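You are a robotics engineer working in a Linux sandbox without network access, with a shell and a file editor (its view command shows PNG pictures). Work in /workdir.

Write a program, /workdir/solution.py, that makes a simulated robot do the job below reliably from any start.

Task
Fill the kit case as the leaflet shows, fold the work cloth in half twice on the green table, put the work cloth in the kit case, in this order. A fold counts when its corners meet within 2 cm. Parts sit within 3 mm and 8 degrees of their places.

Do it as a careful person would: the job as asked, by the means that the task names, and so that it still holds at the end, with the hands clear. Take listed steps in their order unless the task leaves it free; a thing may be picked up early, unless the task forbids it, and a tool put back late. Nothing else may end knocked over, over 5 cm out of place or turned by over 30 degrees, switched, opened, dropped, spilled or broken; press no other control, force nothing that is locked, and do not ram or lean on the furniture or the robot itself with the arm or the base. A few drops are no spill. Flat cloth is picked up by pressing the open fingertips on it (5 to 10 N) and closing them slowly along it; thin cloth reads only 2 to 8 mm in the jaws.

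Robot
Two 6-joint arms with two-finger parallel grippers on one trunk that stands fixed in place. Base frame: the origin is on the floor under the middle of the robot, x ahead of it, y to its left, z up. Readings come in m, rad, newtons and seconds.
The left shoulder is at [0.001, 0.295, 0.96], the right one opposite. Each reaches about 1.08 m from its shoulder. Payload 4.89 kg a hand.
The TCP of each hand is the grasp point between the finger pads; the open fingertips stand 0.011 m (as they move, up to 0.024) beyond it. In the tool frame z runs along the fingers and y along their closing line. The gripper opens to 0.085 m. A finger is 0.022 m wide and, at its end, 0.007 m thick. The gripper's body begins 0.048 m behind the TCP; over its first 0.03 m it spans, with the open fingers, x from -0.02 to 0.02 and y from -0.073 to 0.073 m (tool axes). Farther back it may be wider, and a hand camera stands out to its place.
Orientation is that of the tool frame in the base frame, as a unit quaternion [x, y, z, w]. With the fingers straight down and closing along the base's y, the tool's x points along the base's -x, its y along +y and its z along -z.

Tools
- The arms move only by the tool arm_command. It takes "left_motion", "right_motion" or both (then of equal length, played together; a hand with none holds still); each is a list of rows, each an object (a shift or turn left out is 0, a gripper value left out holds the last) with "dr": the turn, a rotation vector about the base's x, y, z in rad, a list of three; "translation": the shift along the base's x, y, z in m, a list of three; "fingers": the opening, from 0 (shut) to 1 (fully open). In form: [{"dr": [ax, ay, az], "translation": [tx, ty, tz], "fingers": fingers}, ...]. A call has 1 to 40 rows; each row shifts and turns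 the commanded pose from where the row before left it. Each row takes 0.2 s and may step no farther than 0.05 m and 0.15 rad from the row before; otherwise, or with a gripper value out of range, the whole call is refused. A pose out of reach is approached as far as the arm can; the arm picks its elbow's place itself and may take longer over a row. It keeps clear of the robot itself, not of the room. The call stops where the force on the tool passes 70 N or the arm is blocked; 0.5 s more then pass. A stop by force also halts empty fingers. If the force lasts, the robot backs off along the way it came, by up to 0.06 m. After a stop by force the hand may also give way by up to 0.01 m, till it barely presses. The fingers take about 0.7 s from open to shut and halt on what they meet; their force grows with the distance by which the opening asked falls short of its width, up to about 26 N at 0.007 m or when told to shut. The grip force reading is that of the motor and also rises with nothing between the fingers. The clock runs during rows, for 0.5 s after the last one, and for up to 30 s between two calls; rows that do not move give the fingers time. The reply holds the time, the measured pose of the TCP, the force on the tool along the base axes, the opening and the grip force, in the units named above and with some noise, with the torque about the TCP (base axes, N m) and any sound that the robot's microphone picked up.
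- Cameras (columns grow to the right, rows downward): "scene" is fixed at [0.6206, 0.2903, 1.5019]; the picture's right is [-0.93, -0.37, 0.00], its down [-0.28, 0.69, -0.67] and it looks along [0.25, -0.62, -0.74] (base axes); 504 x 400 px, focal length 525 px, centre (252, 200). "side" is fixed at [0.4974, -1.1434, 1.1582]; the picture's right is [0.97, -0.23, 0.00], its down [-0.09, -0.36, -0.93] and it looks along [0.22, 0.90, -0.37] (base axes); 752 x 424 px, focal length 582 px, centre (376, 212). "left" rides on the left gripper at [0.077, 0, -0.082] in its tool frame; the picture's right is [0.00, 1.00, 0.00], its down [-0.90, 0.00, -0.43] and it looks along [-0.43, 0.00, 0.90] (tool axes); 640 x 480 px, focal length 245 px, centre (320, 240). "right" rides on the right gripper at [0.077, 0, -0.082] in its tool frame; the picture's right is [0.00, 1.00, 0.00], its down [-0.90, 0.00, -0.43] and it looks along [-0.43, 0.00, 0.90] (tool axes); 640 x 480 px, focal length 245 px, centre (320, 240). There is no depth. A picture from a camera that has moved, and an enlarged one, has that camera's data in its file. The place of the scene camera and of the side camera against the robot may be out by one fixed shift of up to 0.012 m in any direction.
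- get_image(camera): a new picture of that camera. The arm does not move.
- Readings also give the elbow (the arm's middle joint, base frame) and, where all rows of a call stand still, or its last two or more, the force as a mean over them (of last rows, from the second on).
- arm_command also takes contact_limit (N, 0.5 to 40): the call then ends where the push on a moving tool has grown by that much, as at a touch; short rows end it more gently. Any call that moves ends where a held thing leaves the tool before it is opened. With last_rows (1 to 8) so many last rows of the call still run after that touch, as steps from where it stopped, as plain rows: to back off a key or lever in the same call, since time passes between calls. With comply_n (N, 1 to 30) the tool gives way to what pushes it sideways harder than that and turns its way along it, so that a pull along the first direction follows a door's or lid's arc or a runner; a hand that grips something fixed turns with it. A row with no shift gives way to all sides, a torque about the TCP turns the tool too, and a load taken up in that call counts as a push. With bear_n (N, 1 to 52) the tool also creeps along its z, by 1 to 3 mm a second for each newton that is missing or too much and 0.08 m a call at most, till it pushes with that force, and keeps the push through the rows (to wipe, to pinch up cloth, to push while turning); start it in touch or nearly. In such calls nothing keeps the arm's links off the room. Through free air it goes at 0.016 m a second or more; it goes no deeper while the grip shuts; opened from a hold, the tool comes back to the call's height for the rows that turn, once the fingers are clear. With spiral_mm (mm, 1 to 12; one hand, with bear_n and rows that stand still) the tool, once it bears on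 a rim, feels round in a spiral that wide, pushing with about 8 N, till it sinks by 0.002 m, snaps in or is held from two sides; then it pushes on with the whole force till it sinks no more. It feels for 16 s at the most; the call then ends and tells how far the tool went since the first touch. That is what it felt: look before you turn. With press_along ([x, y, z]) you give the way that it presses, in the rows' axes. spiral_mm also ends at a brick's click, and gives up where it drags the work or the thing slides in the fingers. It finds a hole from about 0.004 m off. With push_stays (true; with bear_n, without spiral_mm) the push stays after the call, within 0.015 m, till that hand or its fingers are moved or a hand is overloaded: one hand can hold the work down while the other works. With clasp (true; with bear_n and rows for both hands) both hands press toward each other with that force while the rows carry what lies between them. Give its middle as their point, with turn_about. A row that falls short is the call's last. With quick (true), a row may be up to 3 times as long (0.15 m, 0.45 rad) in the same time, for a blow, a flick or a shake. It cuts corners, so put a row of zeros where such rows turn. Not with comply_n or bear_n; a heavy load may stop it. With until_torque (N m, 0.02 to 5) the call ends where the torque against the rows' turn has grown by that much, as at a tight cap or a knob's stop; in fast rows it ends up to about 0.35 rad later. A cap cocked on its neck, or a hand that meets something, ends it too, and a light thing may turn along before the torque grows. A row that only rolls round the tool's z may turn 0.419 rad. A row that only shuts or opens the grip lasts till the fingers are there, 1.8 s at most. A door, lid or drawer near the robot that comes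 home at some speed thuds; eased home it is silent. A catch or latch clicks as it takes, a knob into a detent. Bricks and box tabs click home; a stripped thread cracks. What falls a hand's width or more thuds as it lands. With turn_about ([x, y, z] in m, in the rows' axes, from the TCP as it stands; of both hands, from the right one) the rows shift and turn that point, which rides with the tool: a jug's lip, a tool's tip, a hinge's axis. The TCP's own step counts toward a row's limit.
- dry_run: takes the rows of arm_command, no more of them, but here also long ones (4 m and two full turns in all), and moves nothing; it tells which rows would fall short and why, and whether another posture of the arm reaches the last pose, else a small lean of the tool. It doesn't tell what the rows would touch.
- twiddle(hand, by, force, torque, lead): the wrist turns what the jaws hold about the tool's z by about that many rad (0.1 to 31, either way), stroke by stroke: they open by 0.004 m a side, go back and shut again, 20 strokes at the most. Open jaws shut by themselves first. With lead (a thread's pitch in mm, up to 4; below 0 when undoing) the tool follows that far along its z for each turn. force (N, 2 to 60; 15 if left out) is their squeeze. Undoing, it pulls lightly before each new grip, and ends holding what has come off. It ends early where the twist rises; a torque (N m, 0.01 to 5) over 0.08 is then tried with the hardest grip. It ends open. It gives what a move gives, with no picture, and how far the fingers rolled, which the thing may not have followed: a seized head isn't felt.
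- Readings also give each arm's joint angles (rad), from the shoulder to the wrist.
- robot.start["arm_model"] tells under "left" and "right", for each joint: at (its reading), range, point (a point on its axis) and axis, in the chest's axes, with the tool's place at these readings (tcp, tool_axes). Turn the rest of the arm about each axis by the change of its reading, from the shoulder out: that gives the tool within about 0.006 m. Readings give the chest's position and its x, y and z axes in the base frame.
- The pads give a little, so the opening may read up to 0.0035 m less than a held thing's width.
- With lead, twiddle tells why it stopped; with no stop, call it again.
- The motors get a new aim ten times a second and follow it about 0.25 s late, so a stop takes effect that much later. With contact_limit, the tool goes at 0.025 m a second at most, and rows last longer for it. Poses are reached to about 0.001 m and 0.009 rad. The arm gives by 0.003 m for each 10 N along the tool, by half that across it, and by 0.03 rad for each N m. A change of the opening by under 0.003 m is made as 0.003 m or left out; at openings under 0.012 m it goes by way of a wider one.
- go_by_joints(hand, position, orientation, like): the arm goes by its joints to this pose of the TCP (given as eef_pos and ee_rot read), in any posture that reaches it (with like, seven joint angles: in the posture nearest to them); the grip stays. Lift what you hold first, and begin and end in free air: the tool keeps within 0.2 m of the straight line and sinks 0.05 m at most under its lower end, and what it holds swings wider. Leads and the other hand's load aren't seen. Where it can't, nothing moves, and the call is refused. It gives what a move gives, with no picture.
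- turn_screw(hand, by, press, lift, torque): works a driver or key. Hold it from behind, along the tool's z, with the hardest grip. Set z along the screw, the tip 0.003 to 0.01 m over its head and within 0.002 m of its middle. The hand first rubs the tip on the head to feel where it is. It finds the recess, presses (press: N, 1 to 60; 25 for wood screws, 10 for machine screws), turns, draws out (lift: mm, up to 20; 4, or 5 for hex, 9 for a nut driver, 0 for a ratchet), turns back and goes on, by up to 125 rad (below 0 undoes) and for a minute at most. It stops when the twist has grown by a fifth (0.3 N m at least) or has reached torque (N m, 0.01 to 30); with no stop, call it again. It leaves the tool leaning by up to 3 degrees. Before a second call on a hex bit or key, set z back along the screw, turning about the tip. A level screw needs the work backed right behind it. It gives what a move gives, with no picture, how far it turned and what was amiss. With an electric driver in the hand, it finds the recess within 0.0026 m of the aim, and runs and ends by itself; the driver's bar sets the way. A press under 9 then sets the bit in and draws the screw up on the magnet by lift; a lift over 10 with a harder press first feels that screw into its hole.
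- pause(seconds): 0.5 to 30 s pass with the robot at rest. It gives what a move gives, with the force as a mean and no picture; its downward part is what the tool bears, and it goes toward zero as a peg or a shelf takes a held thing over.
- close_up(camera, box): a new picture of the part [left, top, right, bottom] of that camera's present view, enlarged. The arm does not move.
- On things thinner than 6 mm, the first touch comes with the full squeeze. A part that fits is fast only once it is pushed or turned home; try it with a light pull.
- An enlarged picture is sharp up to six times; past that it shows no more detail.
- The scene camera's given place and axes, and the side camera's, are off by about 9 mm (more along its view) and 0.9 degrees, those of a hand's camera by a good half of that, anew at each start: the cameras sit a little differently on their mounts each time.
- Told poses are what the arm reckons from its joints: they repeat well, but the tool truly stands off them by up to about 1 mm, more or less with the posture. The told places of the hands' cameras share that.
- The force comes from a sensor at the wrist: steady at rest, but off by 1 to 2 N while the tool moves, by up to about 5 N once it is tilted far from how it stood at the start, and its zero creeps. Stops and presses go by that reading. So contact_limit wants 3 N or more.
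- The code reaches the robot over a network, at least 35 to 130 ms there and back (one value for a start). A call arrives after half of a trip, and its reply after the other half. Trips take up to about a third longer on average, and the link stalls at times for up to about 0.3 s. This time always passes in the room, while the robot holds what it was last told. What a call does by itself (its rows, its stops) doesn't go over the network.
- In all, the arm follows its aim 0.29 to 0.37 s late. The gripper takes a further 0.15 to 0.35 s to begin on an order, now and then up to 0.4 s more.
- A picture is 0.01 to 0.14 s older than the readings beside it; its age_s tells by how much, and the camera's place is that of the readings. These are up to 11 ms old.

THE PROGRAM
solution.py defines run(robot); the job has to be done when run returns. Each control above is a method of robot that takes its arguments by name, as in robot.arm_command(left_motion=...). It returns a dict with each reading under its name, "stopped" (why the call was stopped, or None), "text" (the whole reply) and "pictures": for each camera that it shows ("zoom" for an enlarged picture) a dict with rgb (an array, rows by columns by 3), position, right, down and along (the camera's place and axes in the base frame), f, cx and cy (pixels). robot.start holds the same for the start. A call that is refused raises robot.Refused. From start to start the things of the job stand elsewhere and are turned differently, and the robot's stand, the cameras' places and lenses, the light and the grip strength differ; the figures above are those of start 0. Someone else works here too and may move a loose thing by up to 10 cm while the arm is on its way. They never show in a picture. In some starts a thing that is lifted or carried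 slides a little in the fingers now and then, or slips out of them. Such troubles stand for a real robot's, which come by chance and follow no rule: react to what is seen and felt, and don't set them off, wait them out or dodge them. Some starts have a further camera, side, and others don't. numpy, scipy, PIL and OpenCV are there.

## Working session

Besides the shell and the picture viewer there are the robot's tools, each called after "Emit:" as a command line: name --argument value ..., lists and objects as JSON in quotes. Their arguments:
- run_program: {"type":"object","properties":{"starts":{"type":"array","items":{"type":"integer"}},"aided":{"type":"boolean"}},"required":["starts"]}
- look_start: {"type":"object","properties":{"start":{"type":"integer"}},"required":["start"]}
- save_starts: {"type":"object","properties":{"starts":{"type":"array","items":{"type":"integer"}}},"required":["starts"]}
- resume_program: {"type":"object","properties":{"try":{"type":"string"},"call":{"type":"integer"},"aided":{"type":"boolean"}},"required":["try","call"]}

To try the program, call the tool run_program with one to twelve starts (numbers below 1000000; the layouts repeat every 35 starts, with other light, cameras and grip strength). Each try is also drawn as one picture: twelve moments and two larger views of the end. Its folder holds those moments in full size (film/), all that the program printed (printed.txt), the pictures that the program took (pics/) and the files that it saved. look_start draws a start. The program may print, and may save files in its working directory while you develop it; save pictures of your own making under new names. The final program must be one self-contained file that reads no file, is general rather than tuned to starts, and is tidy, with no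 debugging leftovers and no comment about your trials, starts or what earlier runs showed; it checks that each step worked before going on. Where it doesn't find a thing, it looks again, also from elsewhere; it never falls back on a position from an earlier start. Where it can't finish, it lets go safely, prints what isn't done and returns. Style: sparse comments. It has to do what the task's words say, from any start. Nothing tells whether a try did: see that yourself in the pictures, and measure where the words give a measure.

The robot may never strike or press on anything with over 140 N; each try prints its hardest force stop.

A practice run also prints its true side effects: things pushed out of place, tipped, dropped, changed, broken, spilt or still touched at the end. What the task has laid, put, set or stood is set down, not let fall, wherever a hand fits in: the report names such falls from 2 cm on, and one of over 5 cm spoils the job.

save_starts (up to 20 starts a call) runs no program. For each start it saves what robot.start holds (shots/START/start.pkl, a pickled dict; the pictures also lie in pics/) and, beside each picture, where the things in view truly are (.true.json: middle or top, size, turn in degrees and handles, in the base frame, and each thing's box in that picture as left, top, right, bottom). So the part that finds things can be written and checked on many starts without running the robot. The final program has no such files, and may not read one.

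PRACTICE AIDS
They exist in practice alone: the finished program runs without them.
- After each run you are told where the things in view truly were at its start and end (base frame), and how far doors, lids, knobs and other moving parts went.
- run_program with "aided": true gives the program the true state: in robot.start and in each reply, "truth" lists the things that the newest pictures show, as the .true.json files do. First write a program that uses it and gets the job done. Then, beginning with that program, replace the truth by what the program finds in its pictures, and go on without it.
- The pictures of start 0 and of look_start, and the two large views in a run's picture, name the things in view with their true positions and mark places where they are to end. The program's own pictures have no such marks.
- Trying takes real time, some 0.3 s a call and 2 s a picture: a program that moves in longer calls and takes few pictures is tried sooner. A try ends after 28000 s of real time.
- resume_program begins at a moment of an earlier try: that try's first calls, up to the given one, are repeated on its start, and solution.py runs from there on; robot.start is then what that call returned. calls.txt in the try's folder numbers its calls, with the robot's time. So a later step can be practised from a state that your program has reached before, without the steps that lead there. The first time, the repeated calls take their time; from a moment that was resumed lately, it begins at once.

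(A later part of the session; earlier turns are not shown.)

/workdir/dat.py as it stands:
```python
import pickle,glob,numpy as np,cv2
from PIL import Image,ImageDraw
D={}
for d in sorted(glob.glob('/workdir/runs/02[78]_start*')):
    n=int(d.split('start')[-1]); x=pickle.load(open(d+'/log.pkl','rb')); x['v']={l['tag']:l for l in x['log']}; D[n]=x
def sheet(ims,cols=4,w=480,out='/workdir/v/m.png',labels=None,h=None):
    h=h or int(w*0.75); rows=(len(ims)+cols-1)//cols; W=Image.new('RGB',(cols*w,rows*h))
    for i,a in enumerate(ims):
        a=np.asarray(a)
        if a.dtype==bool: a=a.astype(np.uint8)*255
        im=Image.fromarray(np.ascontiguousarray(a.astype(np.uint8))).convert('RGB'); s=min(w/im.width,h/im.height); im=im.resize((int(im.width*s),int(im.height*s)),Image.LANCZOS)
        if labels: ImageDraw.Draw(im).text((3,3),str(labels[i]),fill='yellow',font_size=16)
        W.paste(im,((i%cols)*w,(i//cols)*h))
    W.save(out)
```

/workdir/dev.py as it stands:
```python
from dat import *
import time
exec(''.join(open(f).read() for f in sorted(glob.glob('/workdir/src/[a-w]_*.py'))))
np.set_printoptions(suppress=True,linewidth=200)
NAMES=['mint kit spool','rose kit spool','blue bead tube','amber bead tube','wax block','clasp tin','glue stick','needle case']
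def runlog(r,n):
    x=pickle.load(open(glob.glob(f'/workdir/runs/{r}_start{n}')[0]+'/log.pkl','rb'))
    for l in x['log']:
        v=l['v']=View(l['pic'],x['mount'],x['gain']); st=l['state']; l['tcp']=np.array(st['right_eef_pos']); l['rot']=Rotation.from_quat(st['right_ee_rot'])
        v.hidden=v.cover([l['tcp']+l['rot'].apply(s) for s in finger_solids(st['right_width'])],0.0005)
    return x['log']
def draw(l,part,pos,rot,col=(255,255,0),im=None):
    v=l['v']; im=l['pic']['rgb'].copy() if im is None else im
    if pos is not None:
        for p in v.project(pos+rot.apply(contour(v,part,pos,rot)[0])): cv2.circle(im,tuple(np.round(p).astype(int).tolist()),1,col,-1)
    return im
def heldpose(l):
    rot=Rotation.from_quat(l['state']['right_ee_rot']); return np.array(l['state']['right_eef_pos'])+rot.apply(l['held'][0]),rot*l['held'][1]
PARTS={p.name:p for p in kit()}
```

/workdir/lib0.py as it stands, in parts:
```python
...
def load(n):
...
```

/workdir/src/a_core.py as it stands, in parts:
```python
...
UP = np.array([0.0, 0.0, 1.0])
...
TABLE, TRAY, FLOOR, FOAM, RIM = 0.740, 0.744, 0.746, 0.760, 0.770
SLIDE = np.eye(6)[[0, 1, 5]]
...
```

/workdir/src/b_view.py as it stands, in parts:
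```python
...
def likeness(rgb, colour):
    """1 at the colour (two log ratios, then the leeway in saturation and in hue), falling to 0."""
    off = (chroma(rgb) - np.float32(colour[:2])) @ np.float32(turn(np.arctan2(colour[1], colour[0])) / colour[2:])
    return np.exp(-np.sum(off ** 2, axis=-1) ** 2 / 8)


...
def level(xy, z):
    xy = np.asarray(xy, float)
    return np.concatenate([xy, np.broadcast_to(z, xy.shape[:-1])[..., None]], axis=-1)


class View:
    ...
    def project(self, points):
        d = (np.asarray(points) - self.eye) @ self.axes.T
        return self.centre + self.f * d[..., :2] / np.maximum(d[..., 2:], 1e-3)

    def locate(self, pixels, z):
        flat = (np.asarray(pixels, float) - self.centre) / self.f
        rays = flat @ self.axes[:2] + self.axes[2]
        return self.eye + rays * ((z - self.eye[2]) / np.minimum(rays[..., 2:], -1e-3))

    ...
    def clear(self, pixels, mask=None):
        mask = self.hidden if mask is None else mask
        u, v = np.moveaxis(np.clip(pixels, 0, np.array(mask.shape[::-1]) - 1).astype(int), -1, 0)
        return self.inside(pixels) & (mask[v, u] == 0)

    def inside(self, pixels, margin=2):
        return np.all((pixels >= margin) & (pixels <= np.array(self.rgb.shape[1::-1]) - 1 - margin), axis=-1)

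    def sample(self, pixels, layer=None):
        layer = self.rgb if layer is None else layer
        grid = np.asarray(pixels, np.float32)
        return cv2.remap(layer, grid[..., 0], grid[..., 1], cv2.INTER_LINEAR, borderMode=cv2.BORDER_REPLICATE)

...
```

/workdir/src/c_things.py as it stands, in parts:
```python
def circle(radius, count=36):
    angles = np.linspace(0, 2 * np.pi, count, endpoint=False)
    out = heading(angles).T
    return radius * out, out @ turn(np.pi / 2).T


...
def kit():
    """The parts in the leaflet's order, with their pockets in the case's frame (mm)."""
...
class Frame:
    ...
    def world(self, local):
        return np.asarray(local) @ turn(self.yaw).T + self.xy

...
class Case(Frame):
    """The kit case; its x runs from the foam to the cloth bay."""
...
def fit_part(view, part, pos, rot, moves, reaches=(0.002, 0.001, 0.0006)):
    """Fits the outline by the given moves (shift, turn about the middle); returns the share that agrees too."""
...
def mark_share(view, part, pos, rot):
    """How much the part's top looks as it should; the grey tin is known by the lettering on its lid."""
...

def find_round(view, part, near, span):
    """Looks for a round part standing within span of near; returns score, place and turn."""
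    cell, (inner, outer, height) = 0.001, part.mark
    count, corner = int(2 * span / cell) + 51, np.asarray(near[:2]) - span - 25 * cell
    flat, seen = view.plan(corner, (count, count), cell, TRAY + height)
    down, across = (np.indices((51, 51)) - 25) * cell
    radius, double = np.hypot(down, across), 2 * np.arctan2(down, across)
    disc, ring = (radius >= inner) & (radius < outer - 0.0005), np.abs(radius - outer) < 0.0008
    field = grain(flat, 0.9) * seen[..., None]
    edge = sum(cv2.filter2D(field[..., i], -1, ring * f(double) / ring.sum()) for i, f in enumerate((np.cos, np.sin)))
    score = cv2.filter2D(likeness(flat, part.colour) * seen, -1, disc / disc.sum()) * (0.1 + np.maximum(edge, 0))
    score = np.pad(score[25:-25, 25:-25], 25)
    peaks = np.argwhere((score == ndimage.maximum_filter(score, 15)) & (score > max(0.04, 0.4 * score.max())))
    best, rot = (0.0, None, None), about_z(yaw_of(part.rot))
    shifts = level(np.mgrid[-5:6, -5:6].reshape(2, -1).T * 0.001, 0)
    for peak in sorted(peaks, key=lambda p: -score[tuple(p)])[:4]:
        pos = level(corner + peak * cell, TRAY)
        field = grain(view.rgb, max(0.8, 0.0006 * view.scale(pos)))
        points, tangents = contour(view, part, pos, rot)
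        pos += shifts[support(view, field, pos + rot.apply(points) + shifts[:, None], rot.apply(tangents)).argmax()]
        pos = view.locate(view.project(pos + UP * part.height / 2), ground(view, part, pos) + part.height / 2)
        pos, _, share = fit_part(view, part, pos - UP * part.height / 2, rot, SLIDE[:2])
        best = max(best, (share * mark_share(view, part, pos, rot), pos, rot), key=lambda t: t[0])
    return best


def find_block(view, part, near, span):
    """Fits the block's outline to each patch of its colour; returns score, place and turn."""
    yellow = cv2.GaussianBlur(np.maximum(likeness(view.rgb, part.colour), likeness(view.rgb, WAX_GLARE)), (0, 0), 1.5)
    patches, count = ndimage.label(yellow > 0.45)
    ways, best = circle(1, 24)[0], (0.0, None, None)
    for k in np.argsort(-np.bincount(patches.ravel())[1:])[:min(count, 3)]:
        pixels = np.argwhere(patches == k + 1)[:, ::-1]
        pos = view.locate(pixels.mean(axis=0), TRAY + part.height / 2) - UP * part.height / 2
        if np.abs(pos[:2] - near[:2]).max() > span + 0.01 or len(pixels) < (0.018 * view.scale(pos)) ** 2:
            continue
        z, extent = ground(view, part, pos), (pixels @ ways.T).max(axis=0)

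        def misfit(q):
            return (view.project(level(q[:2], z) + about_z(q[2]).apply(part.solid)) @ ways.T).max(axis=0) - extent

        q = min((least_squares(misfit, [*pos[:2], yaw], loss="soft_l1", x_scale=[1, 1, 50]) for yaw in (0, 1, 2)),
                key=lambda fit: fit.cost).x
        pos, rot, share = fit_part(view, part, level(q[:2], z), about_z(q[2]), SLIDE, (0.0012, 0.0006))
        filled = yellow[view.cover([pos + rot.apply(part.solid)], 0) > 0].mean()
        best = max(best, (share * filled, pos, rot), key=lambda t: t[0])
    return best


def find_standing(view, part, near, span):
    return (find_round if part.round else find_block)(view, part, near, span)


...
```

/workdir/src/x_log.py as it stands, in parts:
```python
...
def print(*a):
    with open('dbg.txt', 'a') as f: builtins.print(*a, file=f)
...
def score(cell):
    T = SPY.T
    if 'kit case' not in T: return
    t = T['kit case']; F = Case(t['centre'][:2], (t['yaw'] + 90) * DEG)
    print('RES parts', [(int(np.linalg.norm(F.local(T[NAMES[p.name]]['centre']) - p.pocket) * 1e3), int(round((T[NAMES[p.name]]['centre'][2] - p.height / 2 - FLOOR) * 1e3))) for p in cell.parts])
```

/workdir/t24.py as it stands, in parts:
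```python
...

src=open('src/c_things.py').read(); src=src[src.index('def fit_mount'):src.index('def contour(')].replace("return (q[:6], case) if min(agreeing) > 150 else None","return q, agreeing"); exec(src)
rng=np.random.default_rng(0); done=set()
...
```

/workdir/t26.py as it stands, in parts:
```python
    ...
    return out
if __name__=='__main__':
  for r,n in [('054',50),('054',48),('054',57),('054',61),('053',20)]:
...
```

Emit:
run_program --starts '[204,209,201]' --aided true

```text
start 204: the program ran to its end; ended at 207 s after 99 calls; force stops 0; side effects: none; picture: runs/061_start204/film.png
truly, at the start (base frame, m): kit case middle [0.76, -0.301, 0.755], turned -93.0 degrees; amber bead tube middle [0.82, -0.13, 0.772], turned -88.0 degrees; rose kit spool middle [0.756, -0.133, 0.766], turned -88.0 degrees; mint kit spool middle [0.818, -0.064, 0.766], turned -88.0 degrees; blue bead tube middle [0.754, -0.067, 0.772], turned -88.0 degrees; clasp tin middle [0.684, -0.134, 0.759], turned -88.0 degrees; needle case middle [0.878, -0.128, 0.77], turned -88.0 degrees; glue stick middle [0.876, -0.062, 0.775], turned -88.0 degrees; wax block middle [0.682, -0.067, 0.76], turned 2.0 degrees; work cloth middle [0.806, -0.573, 0.741], its own corners [[0.673, -0.436, 0.741], [0.669, -0.697, 0.741], [0.931, -0.705, 0.741], [0.936, -0.445, 0.741]], 100% lying open; green table top [0.9, -0.145, 0.74], turned -90.0 degrees; kit case top [0.824, -0.304, 0.746], turned -93.0 degrees; teal t-shirt middle [0.757, 0.217, 0.762], its own corners (two of the hem, then the upper outer ends) [[0.706, 0.21, 0.745], [0.725, 0.219, 0.742], [0.795, 0.16, 0.741], [0.673, 0.295, 0.741]], the middle of its top edge [0.805, 0.261, 0.742], 23%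 lying open; goods tray middle [0.773, -0.099, 0.746], turned -88.0 degrees
truly, at the end (base frame, m): kit case middle [0.731, -0.296, 0.755], turned -93.0 degrees; amber bead tube middle [0.82, -0.13, 0.772], turned -88.0 degrees; rose kit spool middle [0.756, -0.133, 0.766], turned -88.0 degrees; mint kit spool middle [0.818, -0.064, 0.766], turned -88.0 degrees; blue bead tube middle [0.754, -0.067, 0.772], turned -88.0 degrees; clasp tin middle [0.684, -0.134, 0.759], turned -88.0 degrees; needle case middle [0.878, -0.128, 0.77], turned -88.0 degrees; glue stick middle [0.876, -0.062, 0.775], turned -88.0 degrees; wax block middle [0.682, -0.067, 0.76], turned 2.0 degrees; work cloth middle [0.763, -0.576, 0.742], its own corners [[0.829, -0.443, 0.741], [0.825, -0.703, 0.741], [0.825, -0.704, 0.743], [0.822, -0.444, 0.743]], 53% lying open; green table top [0.9, -0.145, 0.74], turned -90.0 degrees; kit case top [0.795, -0.3, 0.746], turned -93.0 degrees; kit leaflet middle [1.089, -0.324, 0.873], turned -89.0 degrees; teal t-shirt middle [0.757, 0.217, 0.762], its own corners (two of the hem, then the upper outer ends) [[0.706, 0.21, 0.745], [0.725, 0.219, 0.742], [0.795, 0.16, 0.741], [0.673, 0.295, 0.741]], the middle of its top edge [0.805, 0.261, 0.742], 23% lying open

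start 209: the program ran to its end; ended at 206 s after 99 calls; force stops 0; side effects: none; picture: runs/061_start209/film.png
truly, at the start (base frame, m): kit case middle [0.808, -0.263, 0.755], turned -94.0 degrees; amber bead tube middle [0.867, -0.084, 0.772], turned -90.0 degrees; rose kit spool middle [0.803, -0.083, 0.766], turned -90.0 degrees; mint kit spool middle [0.868, -0.018, 0.766], turned -90.0 degrees; blue bead tube middle [0.804, -0.017, 0.772], turned -90.0 degrees; clasp tin middle [0.731, -0.082, 0.759], turned -90.0 degrees; needle case middle [0.925, -0.084, 0.77], turned -90.0 degrees; glue stick middle [0.926, -0.018, 0.775], turned -90.0 degrees; wax block middle [0.732, -0.015, 0.76], turned 0.0 degrees; work cloth middle [0.78, -0.554, 0.741], its own corners [[0.647, -0.418, 0.741], [0.643, -0.678, 0.741], [0.906, -0.685, 0.741], [0.91, -0.425, 0.741]], 100% lying open; green table top [0.95, -0.095, 0.74], turned -90.0 degrees; kit case top [0.872, -0.268, 0.746], turned -94.0 degrees; calculator middle [0.5, -0.83, 0.81], turned 174.0 degrees; goods tray middle [0.822, -0.05, 0.746], turned -90.0 degrees; teal t-shirt middle [0.807, 0.267, 0.762], its own corners (two of the hem, then the upper outer ends) [[0.756, 0.26, 0.745], [0.775, 0.269, 0.742], [0.845, 0.21, 0.741], [0.723, 0.345, 0.741]], the middle of its top edge [0.855, 0.311, 0.742], 23% lying open; order card middle [0.32, -0.82, 0.8], turned 176.0 degrees
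truly, at the end (base frame, m): kit case middle [0.808, -0.263, 0.755], turned -94.0 degrees; amber bead tube middle [0.867, -0.084, 0.772], turned -90.0 degrees; rose kit spool middle [0.803, -0.083, 0.766], turned -90.0 degrees; mint kit spool middle [0.868, -0.018, 0.766], turned -90.0 degrees; blue bead tube middle [0.804, -0.017, 0.772], turned -90.0 degrees; clasp tin middle [0.731, -0.082, 0.759], turned -90.0 degrees; needle case middle [0.925, -0.084, 0.77], turned -90.0 degrees; glue stick middle [0.926, -0.018, 0.775], turned -90.0 degrees; wax block middle [0.732, -0.015, 0.76], turned 0.0 degrees; work cloth middle [0.814, -0.534, 0.742], its own corners [[0.882, -0.403, 0.741], [0.874, -0.663, 0.741], [0.875, -0.661, 0.743], [0.873, -0.403, 0.743]], 53% lying open; green table top [0.95, -0.095, 0.74], turned -90.0 degrees; kit case top [0.872, -0.268, 0.746], turned -94.0 degrees

start 201: the program ran to its end; ended at 194 s after 90 calls; force stops 0; side effects: none; picture: runs/061_start201/film.png
truly, at the start (base frame, m): kit case middle [0.771, -0.155, 0.755], turned -87.0 degrees; amber bead tube middle [0.794, 0.01, 0.772], turned -91.0 degrees; rose kit spool middle [0.73, 0.011, 0.766], turned -91.0 degrees; mint kit spool middle [0.795, 0.076, 0.766], turned -91.0 degrees; blue bead tube middle [0.731, 0.077, 0.772], turned -91.0 degrees; clasp tin middle [0.658, 0.013, 0.759], turned -91.0 degrees; needle case middle [0.852, 0.009, 0.77], turned -91.0 degrees; glue stick middle [0.853, 0.075, 0.775], turned -91.0 degrees; wax block middle [0.659, 0.08, 0.76], turned -1.0 degrees; work cloth middle [0.778, -0.444, 0.741], its own corners [[0.653, -0.299, 0.741], [0.634, -0.559, 0.741], [0.895, -0.582, 0.741], [0.915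, -0.323, 0.741]], 100% lying open; green table top [0.9, 0.005, 0.74], turned -90.0 degrees; kit case top [0.835, -0.151, 0.746], turned -87.0 degrees; goods tray middle [0.749, 0.044, 0.746], turned -91.0 degrees; teal t-shirt middle [0.757, 0.367, 0.762], its own corners (two of the hem, then the upper outer ends) [[0.706, 0.36, 0.745], [0.725, 0.369, 0.742], [0.795, 0.31, 0.741], [0.673, 0.445, 0.741]], the middle of its top edge [0.805, 0.411, 0.742], 23% lying open
truly, at the end (base frame, m): kit case middle [0.771, -0.155, 0.755], turned -87.0 degrees; amber bead tube middle [0.794, 0.01, 0.772], turned -91.0 degrees; rose kit spool middle [0.73, 0.011, 0.766], turned -91.0 degrees; mint kit spool middle [0.795, 0.076, 0.766], turned -91.0 degrees; blue bead tube middle [0.731, 0.077, 0.772], turned -91.0 degrees; clasp tin middle [0.658, 0.013, 0.759], turned -91.0 degrees; needle case middle [0.852, 0.009, 0.77], turned -91.0 degrees; glue stick middle [0.853, 0.075, 0.775], turned -91.0 degrees; wax block middle [0.659, 0.08, 0.76], turned -1.0 degrees; work cloth middle [0.671, -0.429, 0.742], its own corners [[0.739, -0.298, 0.741], [0.73, -0.558, 0.741], [0.731, -0.558, 0.743], [0.733, -0.299, 0.743]], 53% lying open; green table top [0.9, 0.005, 0.74], turned -90.0 degrees; kit case top [0.835, -0.151, 0.746], turned -87.0 degrees; calculator middle [0.45, -0.73, 0.81], turned 174.0 degrees; teal t-shirt middle [0.757, 0.367, 0.762], its own corners (two of the hem, then the upper outer ends) [[0.706, 0.36, 0.745], [0.725, 0.369, 0.742], [0.795, 0.31, 0.741], [0.673, 0.445, 0.741]], the middle of its top edge [0.805, 0.411, 0.742], 23% lying open
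```

```bash
cd /workdir; for s in 204 209 201; do echo == $s; grep -E "stance|TR|RES" runs/061_start$s/dbg.txt | sed 's/, / /g' | tr '\n' ';' | sed 's/TR //g'; echo; done
```

```text
== 204
   stance [ 0.601 -0.541] 0 lean 35 0 0.105 edges [ 0.566 -0.749];cur L [-6 -1] R [1 -1] x [88 76];steep L [-8 -1] R [0 0] x [89 76];shal L [-7 0] R [0 0] x [88 76];cur L [-7 -1] R [1 0] x [88 77];steep L [-9 0] R [0 1] x [89 77];shal L [-8 0] R [1 0] x [88 76];cur L [-9 -1] R [0 0] x [90 77];steep L [-8 -1] R [0 0] x [89 76];shal L [-9 -1] R [0 0] x [90 77];cur L [-8 -1] R [1 0] x [89 78];steep L [-8 -2] R [0 -1] x [90 78];shal L [-8 -1] R [1 0] x [89 78];RES fold1 L [-7.  0.] R [ 1. -0.] mid [45.  2.] size [258. 116.] 302;
== 209
   stance [ 0.651 -0.506] 0 lean 35 10 0.105 edges [ 0.616 -0.695];cur L [-9 0] R [1 2] x [89 78];steep L [-8 -1] R [-1 1] x [88 78];shal L [-9 1] R [1 1] x [88 78];cur L [-10 -1] R [0 2] x [89 79];steep L [-9 -1] R [-1 2] x [88 79];shal L [-9 0] R [1 2] x [89 77];cur L [-10 0] R [1 2] x [90 78];steep L [-9 -1] R [1 3] x [88 77];shal L [-9 -1] R [1 2] x [89 78];cur L [-9 0] R [1 2] x [89 77];steep L [-8 -1] R [-1 2] x [89 78];shal L [-9 0] R [2 2] x [89 77];RES fold1 L [-8. -1.] R [1. 2.] mid [42.  2.] size [259. 117.] 301;
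== 201
   stance [ 0.703 -0.425] 0 lean 25 0 0.055 edges [ 0.568 -0.596];cur L [-4 -1] R [1 0] x [33 26];steep L [-4 -2] R [0 -1] x [34 26];shal L [-6 1] R [2 0] x [34 26];cur L [-6 0] R [1 0] x [36 27];steep L [-7 -2] R [0 0] x [36 27];shal L [-6 1] R [3 1] x [34 25];cur L [-6 0] R [1 0] x [35 27];steep L [-8 -2] R [-1 0] x [36 29];shal L [-5 -1] R [2 -1] x [36 27];cur L [-7 -1] R [-1 0] x [36 29];steep L [-6 -1] R [-1 0] x [36 28];shal L [-6 0] R [3 0] x [34 26];RES fold1 L [-6. -1.] R [1. 0.] mid [-0. -0.] size [258. 128.] 327;
```

```bash
cd /workdir; cat > t39.py <<'E'
import pickle,sys,numpy as np,glob
for d in sys.argv[1:]:
  for f in sorted(glob.glob(f'runs/{d}*/log.pkl')):
    L=pickle.load(open(f,'rb'))['log']; last=None; out=[]
    for l in L:
        t=l['T'].get('kit case')
        if not t: continue
        c=np.array(t['centre'][:2])
        if last is not None and np.linalg.norm(c-last)>0.0025: out.append((l['n'],l['tag'],((c-last)*1e3).round().astype(int).tolist()))
        last=c
    print(f.split('/')[1],out)
E
python3 t39.py 059 055 054; cat runs/061_start204/dbg.txt | head -12 | cut -c1-150
```

```text
059_start200 [(76, 'place rose spool', [3, 0])]
059_start201 [(79, 'place rose spool', [-1, 3]), (173, 'place clasp tin', [-3, 1])]
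059_start202 [(9, '', [-29, -5]), (156, 'place clasp tin', [-3, 1])]
059_start203 [(156, 'place clasp tin', [-3, 1]), (180, 'place glue stick', [4, 3])]
059_start204 [(70, 'place rose spool', [3, 1])]
059_start205 []
059_start206 [(180, 'place glue stick', [4, 1])]
059_start207 [(158, 'place clasp tin', [-3, 1]), (182, 'place glue stick', [3, 1])]
059_start208 [(156, 'place clasp tin', [-4, 3])]
059_start209 [(136, 'place wax block', [-3, 1]), (158, 'place clasp tin', [-3, 1])]
059_start210 [(184, 'place glue stick', [0, 3])]
059_start211 []
055_start63 [(156, 'place clasp tin', [-3, 0]), (204, 'place needle case', [3, 1])]
055_start64 [(180, 'place glue stick', [3, 1]), (204, 'place needle case', [3, 1])]
055_start66 [(180, 'place glue stick', [3, 2])]
055_start67 [(160, 'place clasp tin', [-2, 2])]
055_start69 [(158, 'place clasp tin', [-3, 1])]
055_start70 [(70, 'place rose spool', [4, 0]), (158, 'place clasp tin', [-4, 0]), (206, 'place needle case', [3, -1])]
055_start71 [(48, 'place mint spool', [4, 0])]
055_start72 [(9, '', [-81, 19]), (185, 'place clasp tin', [-3, 0])]
055_start85 [(160, 'place clasp tin', [-3, 1])]
055_start89 [(161, 'place clasp tin', [-3, 1])]
054_start48 [(141, 'place wax block', [1, 3]), (169, 'place clasp tin', [-3, 1])]
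054_start50 [(92, 'place blue bead tube', [1, 3]), (219, 'place needle case', [3, 0])]
054_start51 [(158, 'place clasp tin', [-3, 1]), (206, 'place needle case', [4, 1])]
054_start52 [(183, 'place glue stick', [4, 3])]
054_start54 [(184, 'place glue stick', [4, 1]), (208, 'place needle case', [3, 0])]
054_start56 [(211, 'place needle case', [3, 0])]
054_start57 [(48, 'place mint spool', [3, 0])]
054_start58 [(158, 'place clasp tin', [-3, 1])]
054_start59 [(156, 'place clasp tin', [-3, 1]), (180, 'place glue stick', [5, 1])]
054_start60 [(196, 'place glue stick', [4, 1])]
054_start61 [(94, 'place blue bead tube', [1, 3]), (169, 'place clasp tin', [-3, 1])]
054_start62 [(159, 'place clasp tin', [-3, 1]), (183, 'place glue stick', [5, 2])]
mount [0.1 1.3 1.2] case [ 0.7302 -0.2967] -3.5
   case True [ 0.4 -0.2] -0.01
   see [27] [ 0.801 -0.572] -2.2 size [258.2 256.1] area 657 True pred [ 3.  -0.5] 0.2
   truth pairs [260, 261, 262, 263, 367, 373] [[-133, 131, 1], [-127, -130, 1], [136, -128, 1], [130, 132, 1]]
first_fold [27]
   stance [ 0.601 -0.541] 0 lean 35 0 0.105 edges [ 0.566 -0.749]
   [31] stop: touch [0.  0.3 1.5] 
   see [36] [ 0.649 -0.539] 1.0 size [164. 258.] area 430 False pred [48.   1.5] 1.0
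   truth pairs [195, 201, 257, 260, 326, 326] [[-88, 131, -93], [-94, -126, -88], [86, -128, 1], [83, 132, 1]]
   follow True [ 0.601 -0.539] 0.2
   truth pairs [195, 201, 257, 260, 326, 326] [[-42, 129, -93], [-45, -128, -88], [135, -128, 1], [129, 132, 1]]
   follow True [ 0.601 -0.539] 0.4
```

```bash
cd /workdir; cat > t40.py <<'E'
from dev import *
import dev, inspect, os
from multiprocessing import Pool
src=open('src/c_things.py').read()
fr=src[src.index('def find_round'):src.index('def find_block')].replace('def find_round(view, part, near, span)','def find_false(view, part, near, span, true)').replace("    peaks = np","    score[np.linalg.norm(np.moveaxis(np.indices(score.shape),0,-1)*cell+corner-true[:2],axis=-1)<0.02]=0\n    peaks = np")
exec(fr)
def one(d):
    r,n=d[5:8],int(d.split('start')[1]); L=runlog(r,n); out=[]
    ls=[l for i,l in enumerate(L) if i>=7 and l['tag']=='' ]
    for l in ls:
        mid=Case(*l['case']).world((-0.02,0.2))
        for p,name in zip(kit(),NAMES):
            if name not in l['T']: continue
            c=np.array(l['T'][name]['centre'])
            s,pos,rot=find_standing(l['v'],p,mid,0.17)
            f=find_false(l['v'],p,mid,0.17,c)[0] if p.round else 0
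            out.append((r,n,l['n'],p.name,s,np.linalg.norm((pos-c)[:2])*1e3 if pos is not None else -1,f))
    return out
if __name__=='__main__':
    R=sum(Pool(os.cpu_count()).map(one,sorted(glob.glob('runs/05[3459]_start*'))),[])
    for p in kit():
        X=[x for x in R if x[3]==p.name]; s=np.array([x[4] for x in X]); f=np.array([x[6] for x in X])
        print(p.name,len(X),'true',np.sort(s)[:5].round(2),np.median(s).round(2),'false',np.sort(f)[-5:].round(2),'err',np.sort([x[5] for x in X])[-2:].round(1),[(x[1],x[2]) for x in X if x[4]<0.4])
E
nproc; time python3 t40.py
```

```text
2
mint spool 52 true [0.   0.   0.   0.   0.02] 0.54 false [0.15 0.16 0.18 0.18 0.21] err [  4.8 229.6] [(6, 24), (51, 24), (52, 24), (56, 24), (58, 24), (63, 24), (67, 24), (71, 24), (72, 24), (72, 26), (72, 29), (72, 32), (72, 35), (72, 38), (72, 41), (72, 50), (203, 24), (207, 24), (208, 24), (211, 24)]
rose spool 52 true [0. 0. 0. 0. 0.] 0.53 false [0.13 0.14 0.17 0.18 0.2 ] err [ 3.  10.4] [(6, 24), (48, 27), (72, 29), (72, 32), (72, 35), (72, 38), (72, 41), (89, 27), (200, 27)]
blue bead tube 52 true [0. 0. 0. 0. 0.] 0.83 false [0.11 0.11 0.12 0.25 0.27] err [2.5 2.6] [(72, 29), (72, 32), (72, 35), (72, 38), (72, 41)]
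amber bead tube 52 true [0.   0.   0.   0.   0.03] 0.78 false [0.11 0.13 0.13 0.21 0.31] err [  4.3 219.1] [(72, 29), (72, 32), (72, 35), (72, 38), (72, 41), (72, 47), (200, 27)]
wax block 52 true [0. 0. 0. 0. 0.] 0.72 false [0 0 0 0 0] err [2.5 9.1] [(60, 24), (72, 29), (72, 32), (72, 35), (72, 38), (72, 41), (89, 24)]
clasp tin 52 true [0.01 0.07 0.11 0.15 0.16] 0.51 false [0.3  0.32 0.38 0.44 0.44] err [202.1 254.3] [(30, 24), (6, 24), (48, 24), (56, 24), (60, 24), (72, 29), (72, 32), (72, 35), (72, 38), (72, 41), (72, 47), (89, 24), (200, 24), (200, 27)]
glue stick 52 true [0. 0. 0. 0. 0.] 0.47 false [0.4  0.42 0.43 0.48 0.49] err [ 4.2 11. ] [(48, 24), (48, 27), (52, 24), (58, 24), (72, 29), (72, 32), (72, 35), (72, 38), (72, 41), (72, 44), (72, 47), (72, 50), (72, 53), (89, 27)]
needle case 52 true [0. 0. 0. 0. 0.] 0.75 false [0.32 0.36 0.37 0.4  0.42] err [ 3.1 17. ] [(20, 24), (72, 29), (72, 32), (72, 35), (72, 38), (72, 41), (72, 44), (72, 47), (72, 50), (72, 53)]
real	0m53.578s
user	1m31.858s
sys	0m6.473s
```

```bash
cd /workdir; cat > t41.py <<'E'
from t40 import *
from PIL import Image
def two(d):
    r,n=d[5:8],int(d.split('start')[1]); L=runlog(r,n); out=[]
    if n==72: return []
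    for l in [l for i,l in enumerate(L) if i>=7 and l['tag']=='' ]:
        mid=Case(*l['case']).world((-0.02,0.2)); v=l['v']
        for p,name in zip(kit(),NAMES):
            if name not in l['T'] or not p.round: continue
            c=np.array(l['T'][name]['centre'])
            t=find_standing(v,p,c,0.01); f=find_false(v,p,mid,0.17,c)
            for kind,(s,pos,rot) in (('T',t),('F',f)):
                if pos is not None and (s>0.27 if kind=='F' else s<0.36):
                    m=mark_share(v,p,pos,rot); u=v.project(pos+UP*p.height/2).astype(int); im=np.pad(l['pic']['rgb'],((60,60),(60,60),(0,0)))[u[1]+10:u[1]+110,u[0]+10:u[0]+110]
                    if im.shape[:2]!=(100,100): continue
                    im=cv2.resize(im,(160,160)); cv2.putText(im,f'{kind} {n} {p.name[:5]} {s:.2f} m{m:.2f}',(1,12),0,0.4,(255,0,0) if kind=='F' else (0,0,255),1); out.append((kind,p.name,im))
    return out
if __name__=='__main__':
    R=sorted(sum(Pool(2).map(two,sorted(glob.glob('runs/05[3459]_start*'))),[]),key=lambda x:x[:2])
    from collections import Counter
    print(Counter(x[:2] for x in R)); seen=Counter(); ims=[]
    for k,n,im in R:
        seen[k,n]+=1
        if seen[k,n]<=7: ims.append(im)
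    ims+=[ims[0]*0]*(-len(ims)%8)
    Image.fromarray(np.vstack([np.hstack(ims[i:i+8]) for i in range(0,len(ims),8)])).save('v/m.png')
E
python3 t41.py
```

```text
Counter({('F', 'needle case'): 20, ('F', 'glue stick'): 18, ('T', 'mint spool'): 7, ('T', 'clasp tin'): 5, ('F', 'clasp tin'): 4, ('T', 'glue stick'): 3, ('T', 'rose spool'): 3, ('F', 'amber bead tube'): 1, ('T', 'amber bead tube'): 1})
```

View /workdir/v/m.png

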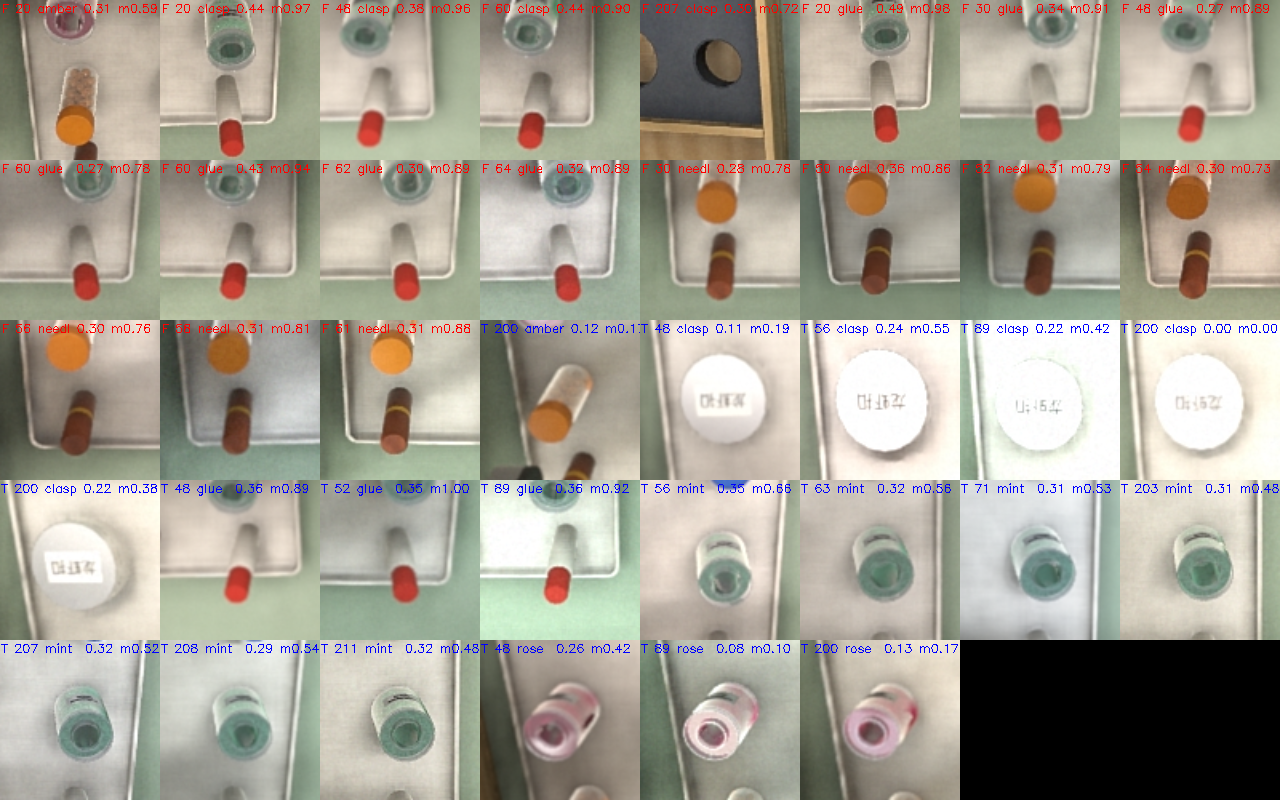

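```bash
cd /workdir; cat > t42.py <<'E'
from t40 import *
import t40
def feats(view,part,pos,rot):
    radii = np.linspace(part.mark[0] + 0.001, part.mark[1] - 0.0015, 8)
    pixels = view.project(pos + level([circle(r, 32)[0] for r in radii], part.mark[2]) @ rot.as_matrix().T)
    rgb=view.sample(pixels); g=rgb[...,1]
    like=np.mean(likeness(rgb, part.colour) * view.inside(pixels) * (rgb.max(axis=-1) > 35))
    ink,paper=np.percentile(g[:3],[8,85]); a,b=np.percentile(g[5:],[8,85])
    rough=lambda x: np.abs(np.diff(x,axis=0)).mean()/paper
    return [like,1-ink/paper,(b-a)/paper,a/paper,rough(g[1:4]),rough(g[5:]),np.abs(np.diff(g[5:],axis=1)).mean()/paper,np.abs(np.diff(g[2:4],axis=1)).mean()/paper]
def two(d):
    r,n=d[5:8],int(d.split('start')[1]); L=runlog(r,n); out=[]; p=PARTS['clasp tin']
    for i,l in enumerate(L):
        if i<7 or 'clasp tin' not in l['T'] or not l['case']: continue
        v=l['v']; t=l['T']['clasp tin']; c=np.array(t['centre']); case=Case(*l['case'])
        if l['tag'] in('pick clasp tin','place clasp tin','','inspect') and not l['held'] and v.inside(v.project(c),30) and v.clear(v.project(c)) and l['tcp'][2]>0.80:
            pos,rot,share=fit_part(v,p,c-UP*0.015,Rotation.identity(),SLIDE[:2])
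            out.append(('T',n,l['n'],l['tag'],share,*feats(v,p,pos,rot)))
        if l['tag']=='' and n!=72 or l['tag'] in('pick clasp tin','pick glue stick','pick needle case','pick wax block') and l['tcp'][2]>0.80:
            cands=[]
            old=t40.mark_share
            t40.mark_share=lambda v,p,pos,rot:(cands.append((pos,rot)),0)[1]
            find_false(v,p,v.locate(np.array([320,200]),TRAY)[:2],0.17 if l['tcp'][2]>0.9 else 0.05,c); t40.mark_share=old
            for pos,rot in cands:
                if np.linalg.norm((pos-c)[:2])>0.015: out.append(('F',n,l['n'],l['tag'],fit_part(v,p,pos,rot,SLIDE[:2],(0.0006,))[2],*feats(v,p,pos,rot)))
    return out
if __name__=='__main__':
    R=sum(Pool(2).map(two,sorted(glob.glob('runs/05[3459]_start*'))),[])
    pickle.dump(R,open('/tmp/tin.pkl','wb'))
E
time python3 t42.py; cat > t43.py <<'E'
import pickle,numpy as np
np.set_printoptions(suppress=True,linewidth=200,precision=2)
R=pickle.load(open('/tmp/tin.pkl','rb'))
T=np.array([r[4:] for r in R if r[0]=='T']); F=np.array([r[4:] for r in R if r[0]=='F']); tags=[r[1:4] for r in R if r[0]=='T']
print(len(T),len(F))
def rep(name,f):
    t,x=(f(*X.T) for X in (T,F)); print(name,'\n true',np.sort(t)[:14],np.median(t).round(2),'\n false',np.sort(x)[-14:]); return t
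rep('old',lambda s,like,ci,co,lo,ri,ro,ao,ai: s*like*np.clip((ci-0.1)/0.15,0,1)*(lo>0.4))
rep('pct',lambda s,like,ci,co,lo,ri,ro,ao,ai: s*like*np.clip((ci-1.2*co-0.02)/0.06,0,1)*(lo>0.4))
rep('rad',lambda s,like,ci,co,lo,ri,ro,ao,ai: s*like*np.clip(ri/(ro+0.005)/1.5-1,0,1)*(lo>0.4))
t=rep('ang',lambda s,like,ci,co,lo,ri,ro,ao,ai: s*like*np.clip(ai/(ao+0.005)/1.2-1,0,1)*(lo>0.4))
for i in np.argsort(t)[:10]: print(tags[i],T[i])
E
python3 t43.py
```

```text
188 866
old 
 true [0.   0.   0.   0.   0.   0.   0.   0.   0.   0.   0.03 0.03 0.08 0.19] 0.6 
 false [0.36 0.36 0.38 0.39 0.4  0.41 0.41 0.41 0.44 0.44 0.46 0.46 0.46 0.53]
pct 
 true [0. 0. 0. 0. 0. 0. 0. 0. 0. 0. 0. 0. 0. 0.] 0.55 
 false [0.   0.   0.   0.   0.   0.   0.   0.   0.   0.   0.   0.   0.   0.04]
rad 
 true [0.   0.   0.   0.   0.   0.   0.   0.   0.   0.   0.03 0.07 0.11 0.15] 0.6 
 false [0.   0.   0.   0.   0.   0.01 0.01 0.01 0.02 0.03 0.04 0.04 0.05 0.06]
ang 
 true [0.   0.   0.   0.   0.   0.   0.   0.   0.   0.   0.02 0.06 0.11 0.17] 0.56 
 false [0. 0. 0. 0. 0. 0. 0. 0. 0. 0. 0. 0. 0. 0.]
(50, 222, 'inspect') [0.5  0.84 0.44 0.21 0.53 0.19 0.04 0.06 0.07]
(48, 221, 'inspect') [0.58 1.   0.03 0.03 0.97 0.   0.01 0.   0.  ]
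(51, 209, 'inspect') [0.35 0.99 0.5  0.48 0.26 0.2  0.1  0.02 0.1 ]
(56, 217, 'inspect') [0.58 0.99 0.12 0.14 0.86 0.03 0.02 0.01 0.02]
(72, 41, '') [0.35 0.93 0.36 0.12 0.37 0.2  0.09 0.04 0.1 ]
(85, 212, 'inspect') [0.6  1.   0.11 0.1  0.9  0.03 0.02 0.01 0.02]
(89, 213, 'inspect') [0.6  1.   0.1  0.1  0.9  0.04 0.02 0.01 0.02]
(63, 210, 'inspect') [0.6  1.   0.17 0.14 0.86 0.05 0.02 0.02 0.02]
(210, 216, 'inspect') [0.39 0.99 0.39 0.67 0.3  0.14 0.11 0.03 0.08]
(210, 219, 'inspect') [0.42 0.96 0.28 0.62 0.39 0.07 0.13 0.03 0.03]
real	0m34.217s
user	1m0.437s
sys	0m4.257s
```

```bash
cd /workdir; cat >> t43.py <<'E'
print('----')
for name,f in dict(rad=lambda s,like,ci,co,lo,ri,ro,ao,ai: s*like*np.clip(ri/(ro+0.004)-1.3,0,1)*(lo>0.3),
   rad2=lambda s,like,ci,co,lo,ri,ro,ao,ai: s*like*np.clip(ri/(ao+0.004)/1.5-1,0,1),
   both=lambda s,like,ci,co,lo,ri,ro,ao,ai: s*like*np.clip((ri+ai)/(ro+ao+0.006)-1.2,0,1),
   both2=lambda s,like,ci,co,lo,ri,ro,ao,ai: s*like*np.clip((ri+ai)/(ro+ao+0.006)/0.6-1.8,0,1),
   ang=lambda s,like,ci,co,lo,ri,ro,ao,ai: s*like*np.clip(ai/(ao+0.003)/0.8-1,0,1)).items():
    t=rep(name,f); print('  ',[(tags[i][0],tags[i][2][:5],round(t[i],2).item()) for i in np.argsort(t)[:22] if tags[i][2]!='inspect'])
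E
python3 t43.py | sed -n '/----/,$p'
```

```text
----
rad 
 true [0.   0.   0.   0.   0.   0.   0.   0.06 0.16 0.22 0.23 0.26 0.27 0.34] 0.61 
 false [0.07 0.07 0.07 0.08 0.08 0.11 0.13 0.13 0.15 0.15 0.17 0.25 0.32 0.52]
   [(201, '', 0.06), (72, '', 0.23), (60, '', 0.26), (48, '', 0.34), (210, 'pick ', 0.35), (60, '', 0.4), (72, '', 0.41), (72, '', 0.41), (204, '', 0.43), (64, '', 0.46)]
rad2 
 true [0.   0.04 0.13 0.18 0.29 0.29 0.32 0.34 0.34 0.35 0.35 0.38 0.38 0.4 ] 0.61 
 false [0.02 0.02 0.02 0.02 0.02 0.03 0.03 0.05 0.05 0.05 0.06 0.13 0.16 0.38]
   [(72, '', 0.32), (48, '', 0.35), (210, 'pick ', 0.35), (60, '', 0.38), (60, '', 0.4), (72, '', 0.41), (204, '', 0.43), (64, '', 0.46), (205, '', 0.48), (211, '', 0.48)]
both 
 true [0.   0.   0.01 0.09 0.12 0.17 0.24 0.27 0.32 0.34 0.34 0.35 0.35 0.38] 0.61 
 false [0.   0.01 0.02 0.03 0.03 0.04 0.04 0.04 0.04 0.04 0.09 0.14 0.16 0.38]
   [(72, '', 0.27), (48, '', 0.32), (210, 'pick ', 0.35), (60, '', 0.38), (60, '', 0.4), (72, '', 0.41), (201, '', 0.41), (204, '', 0.43), (64, '', 0.46)]
both2 
 true [0.   0.   0.13 0.27 0.28 0.32 0.34 0.35 0.38 0.4  0.4  0.41 0.41 0.42] 0.62 
 false [0.06 0.08 0.09 0.09 0.1  0.11 0.11 0.12 0.13 0.16 0.2  0.27 0.33 0.52]
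   [(72, '', 0.32), (210, 'pick ', 0.35), (60, '', 0.38), (60, '', 0.4), (48, '', 0.4), (72, '', 0.41), (204, '', 0.43), (64, '', 0.46), (205, '', 0.48), (211, '', 0.48), (57, '', 0.48), (209, '', 0.48), (207, '', 0.49)]
ang 
 true [0.   0.04 0.15 0.27 0.32 0.34 0.35 0.38 0.38 0.39 0.4  0.4  0.4  0.41] 0.62 
 false [0.04 0.04 0.04 0.06 0.06 0.08 0.08 0.08 0.09 0.11 0.12 0.14 0.18 0.23]
   [(72, '', 0.32), (210, 'pick ', 0.35), (60, '', 0.38), (60, '', 0.4), (48, '', 0.4), (72, '', 0.41), (204, '', 0.43), (64, '', 0.46), (205, '', 0.48), (211, '', 0.48), (57, '', 0.48)]
```

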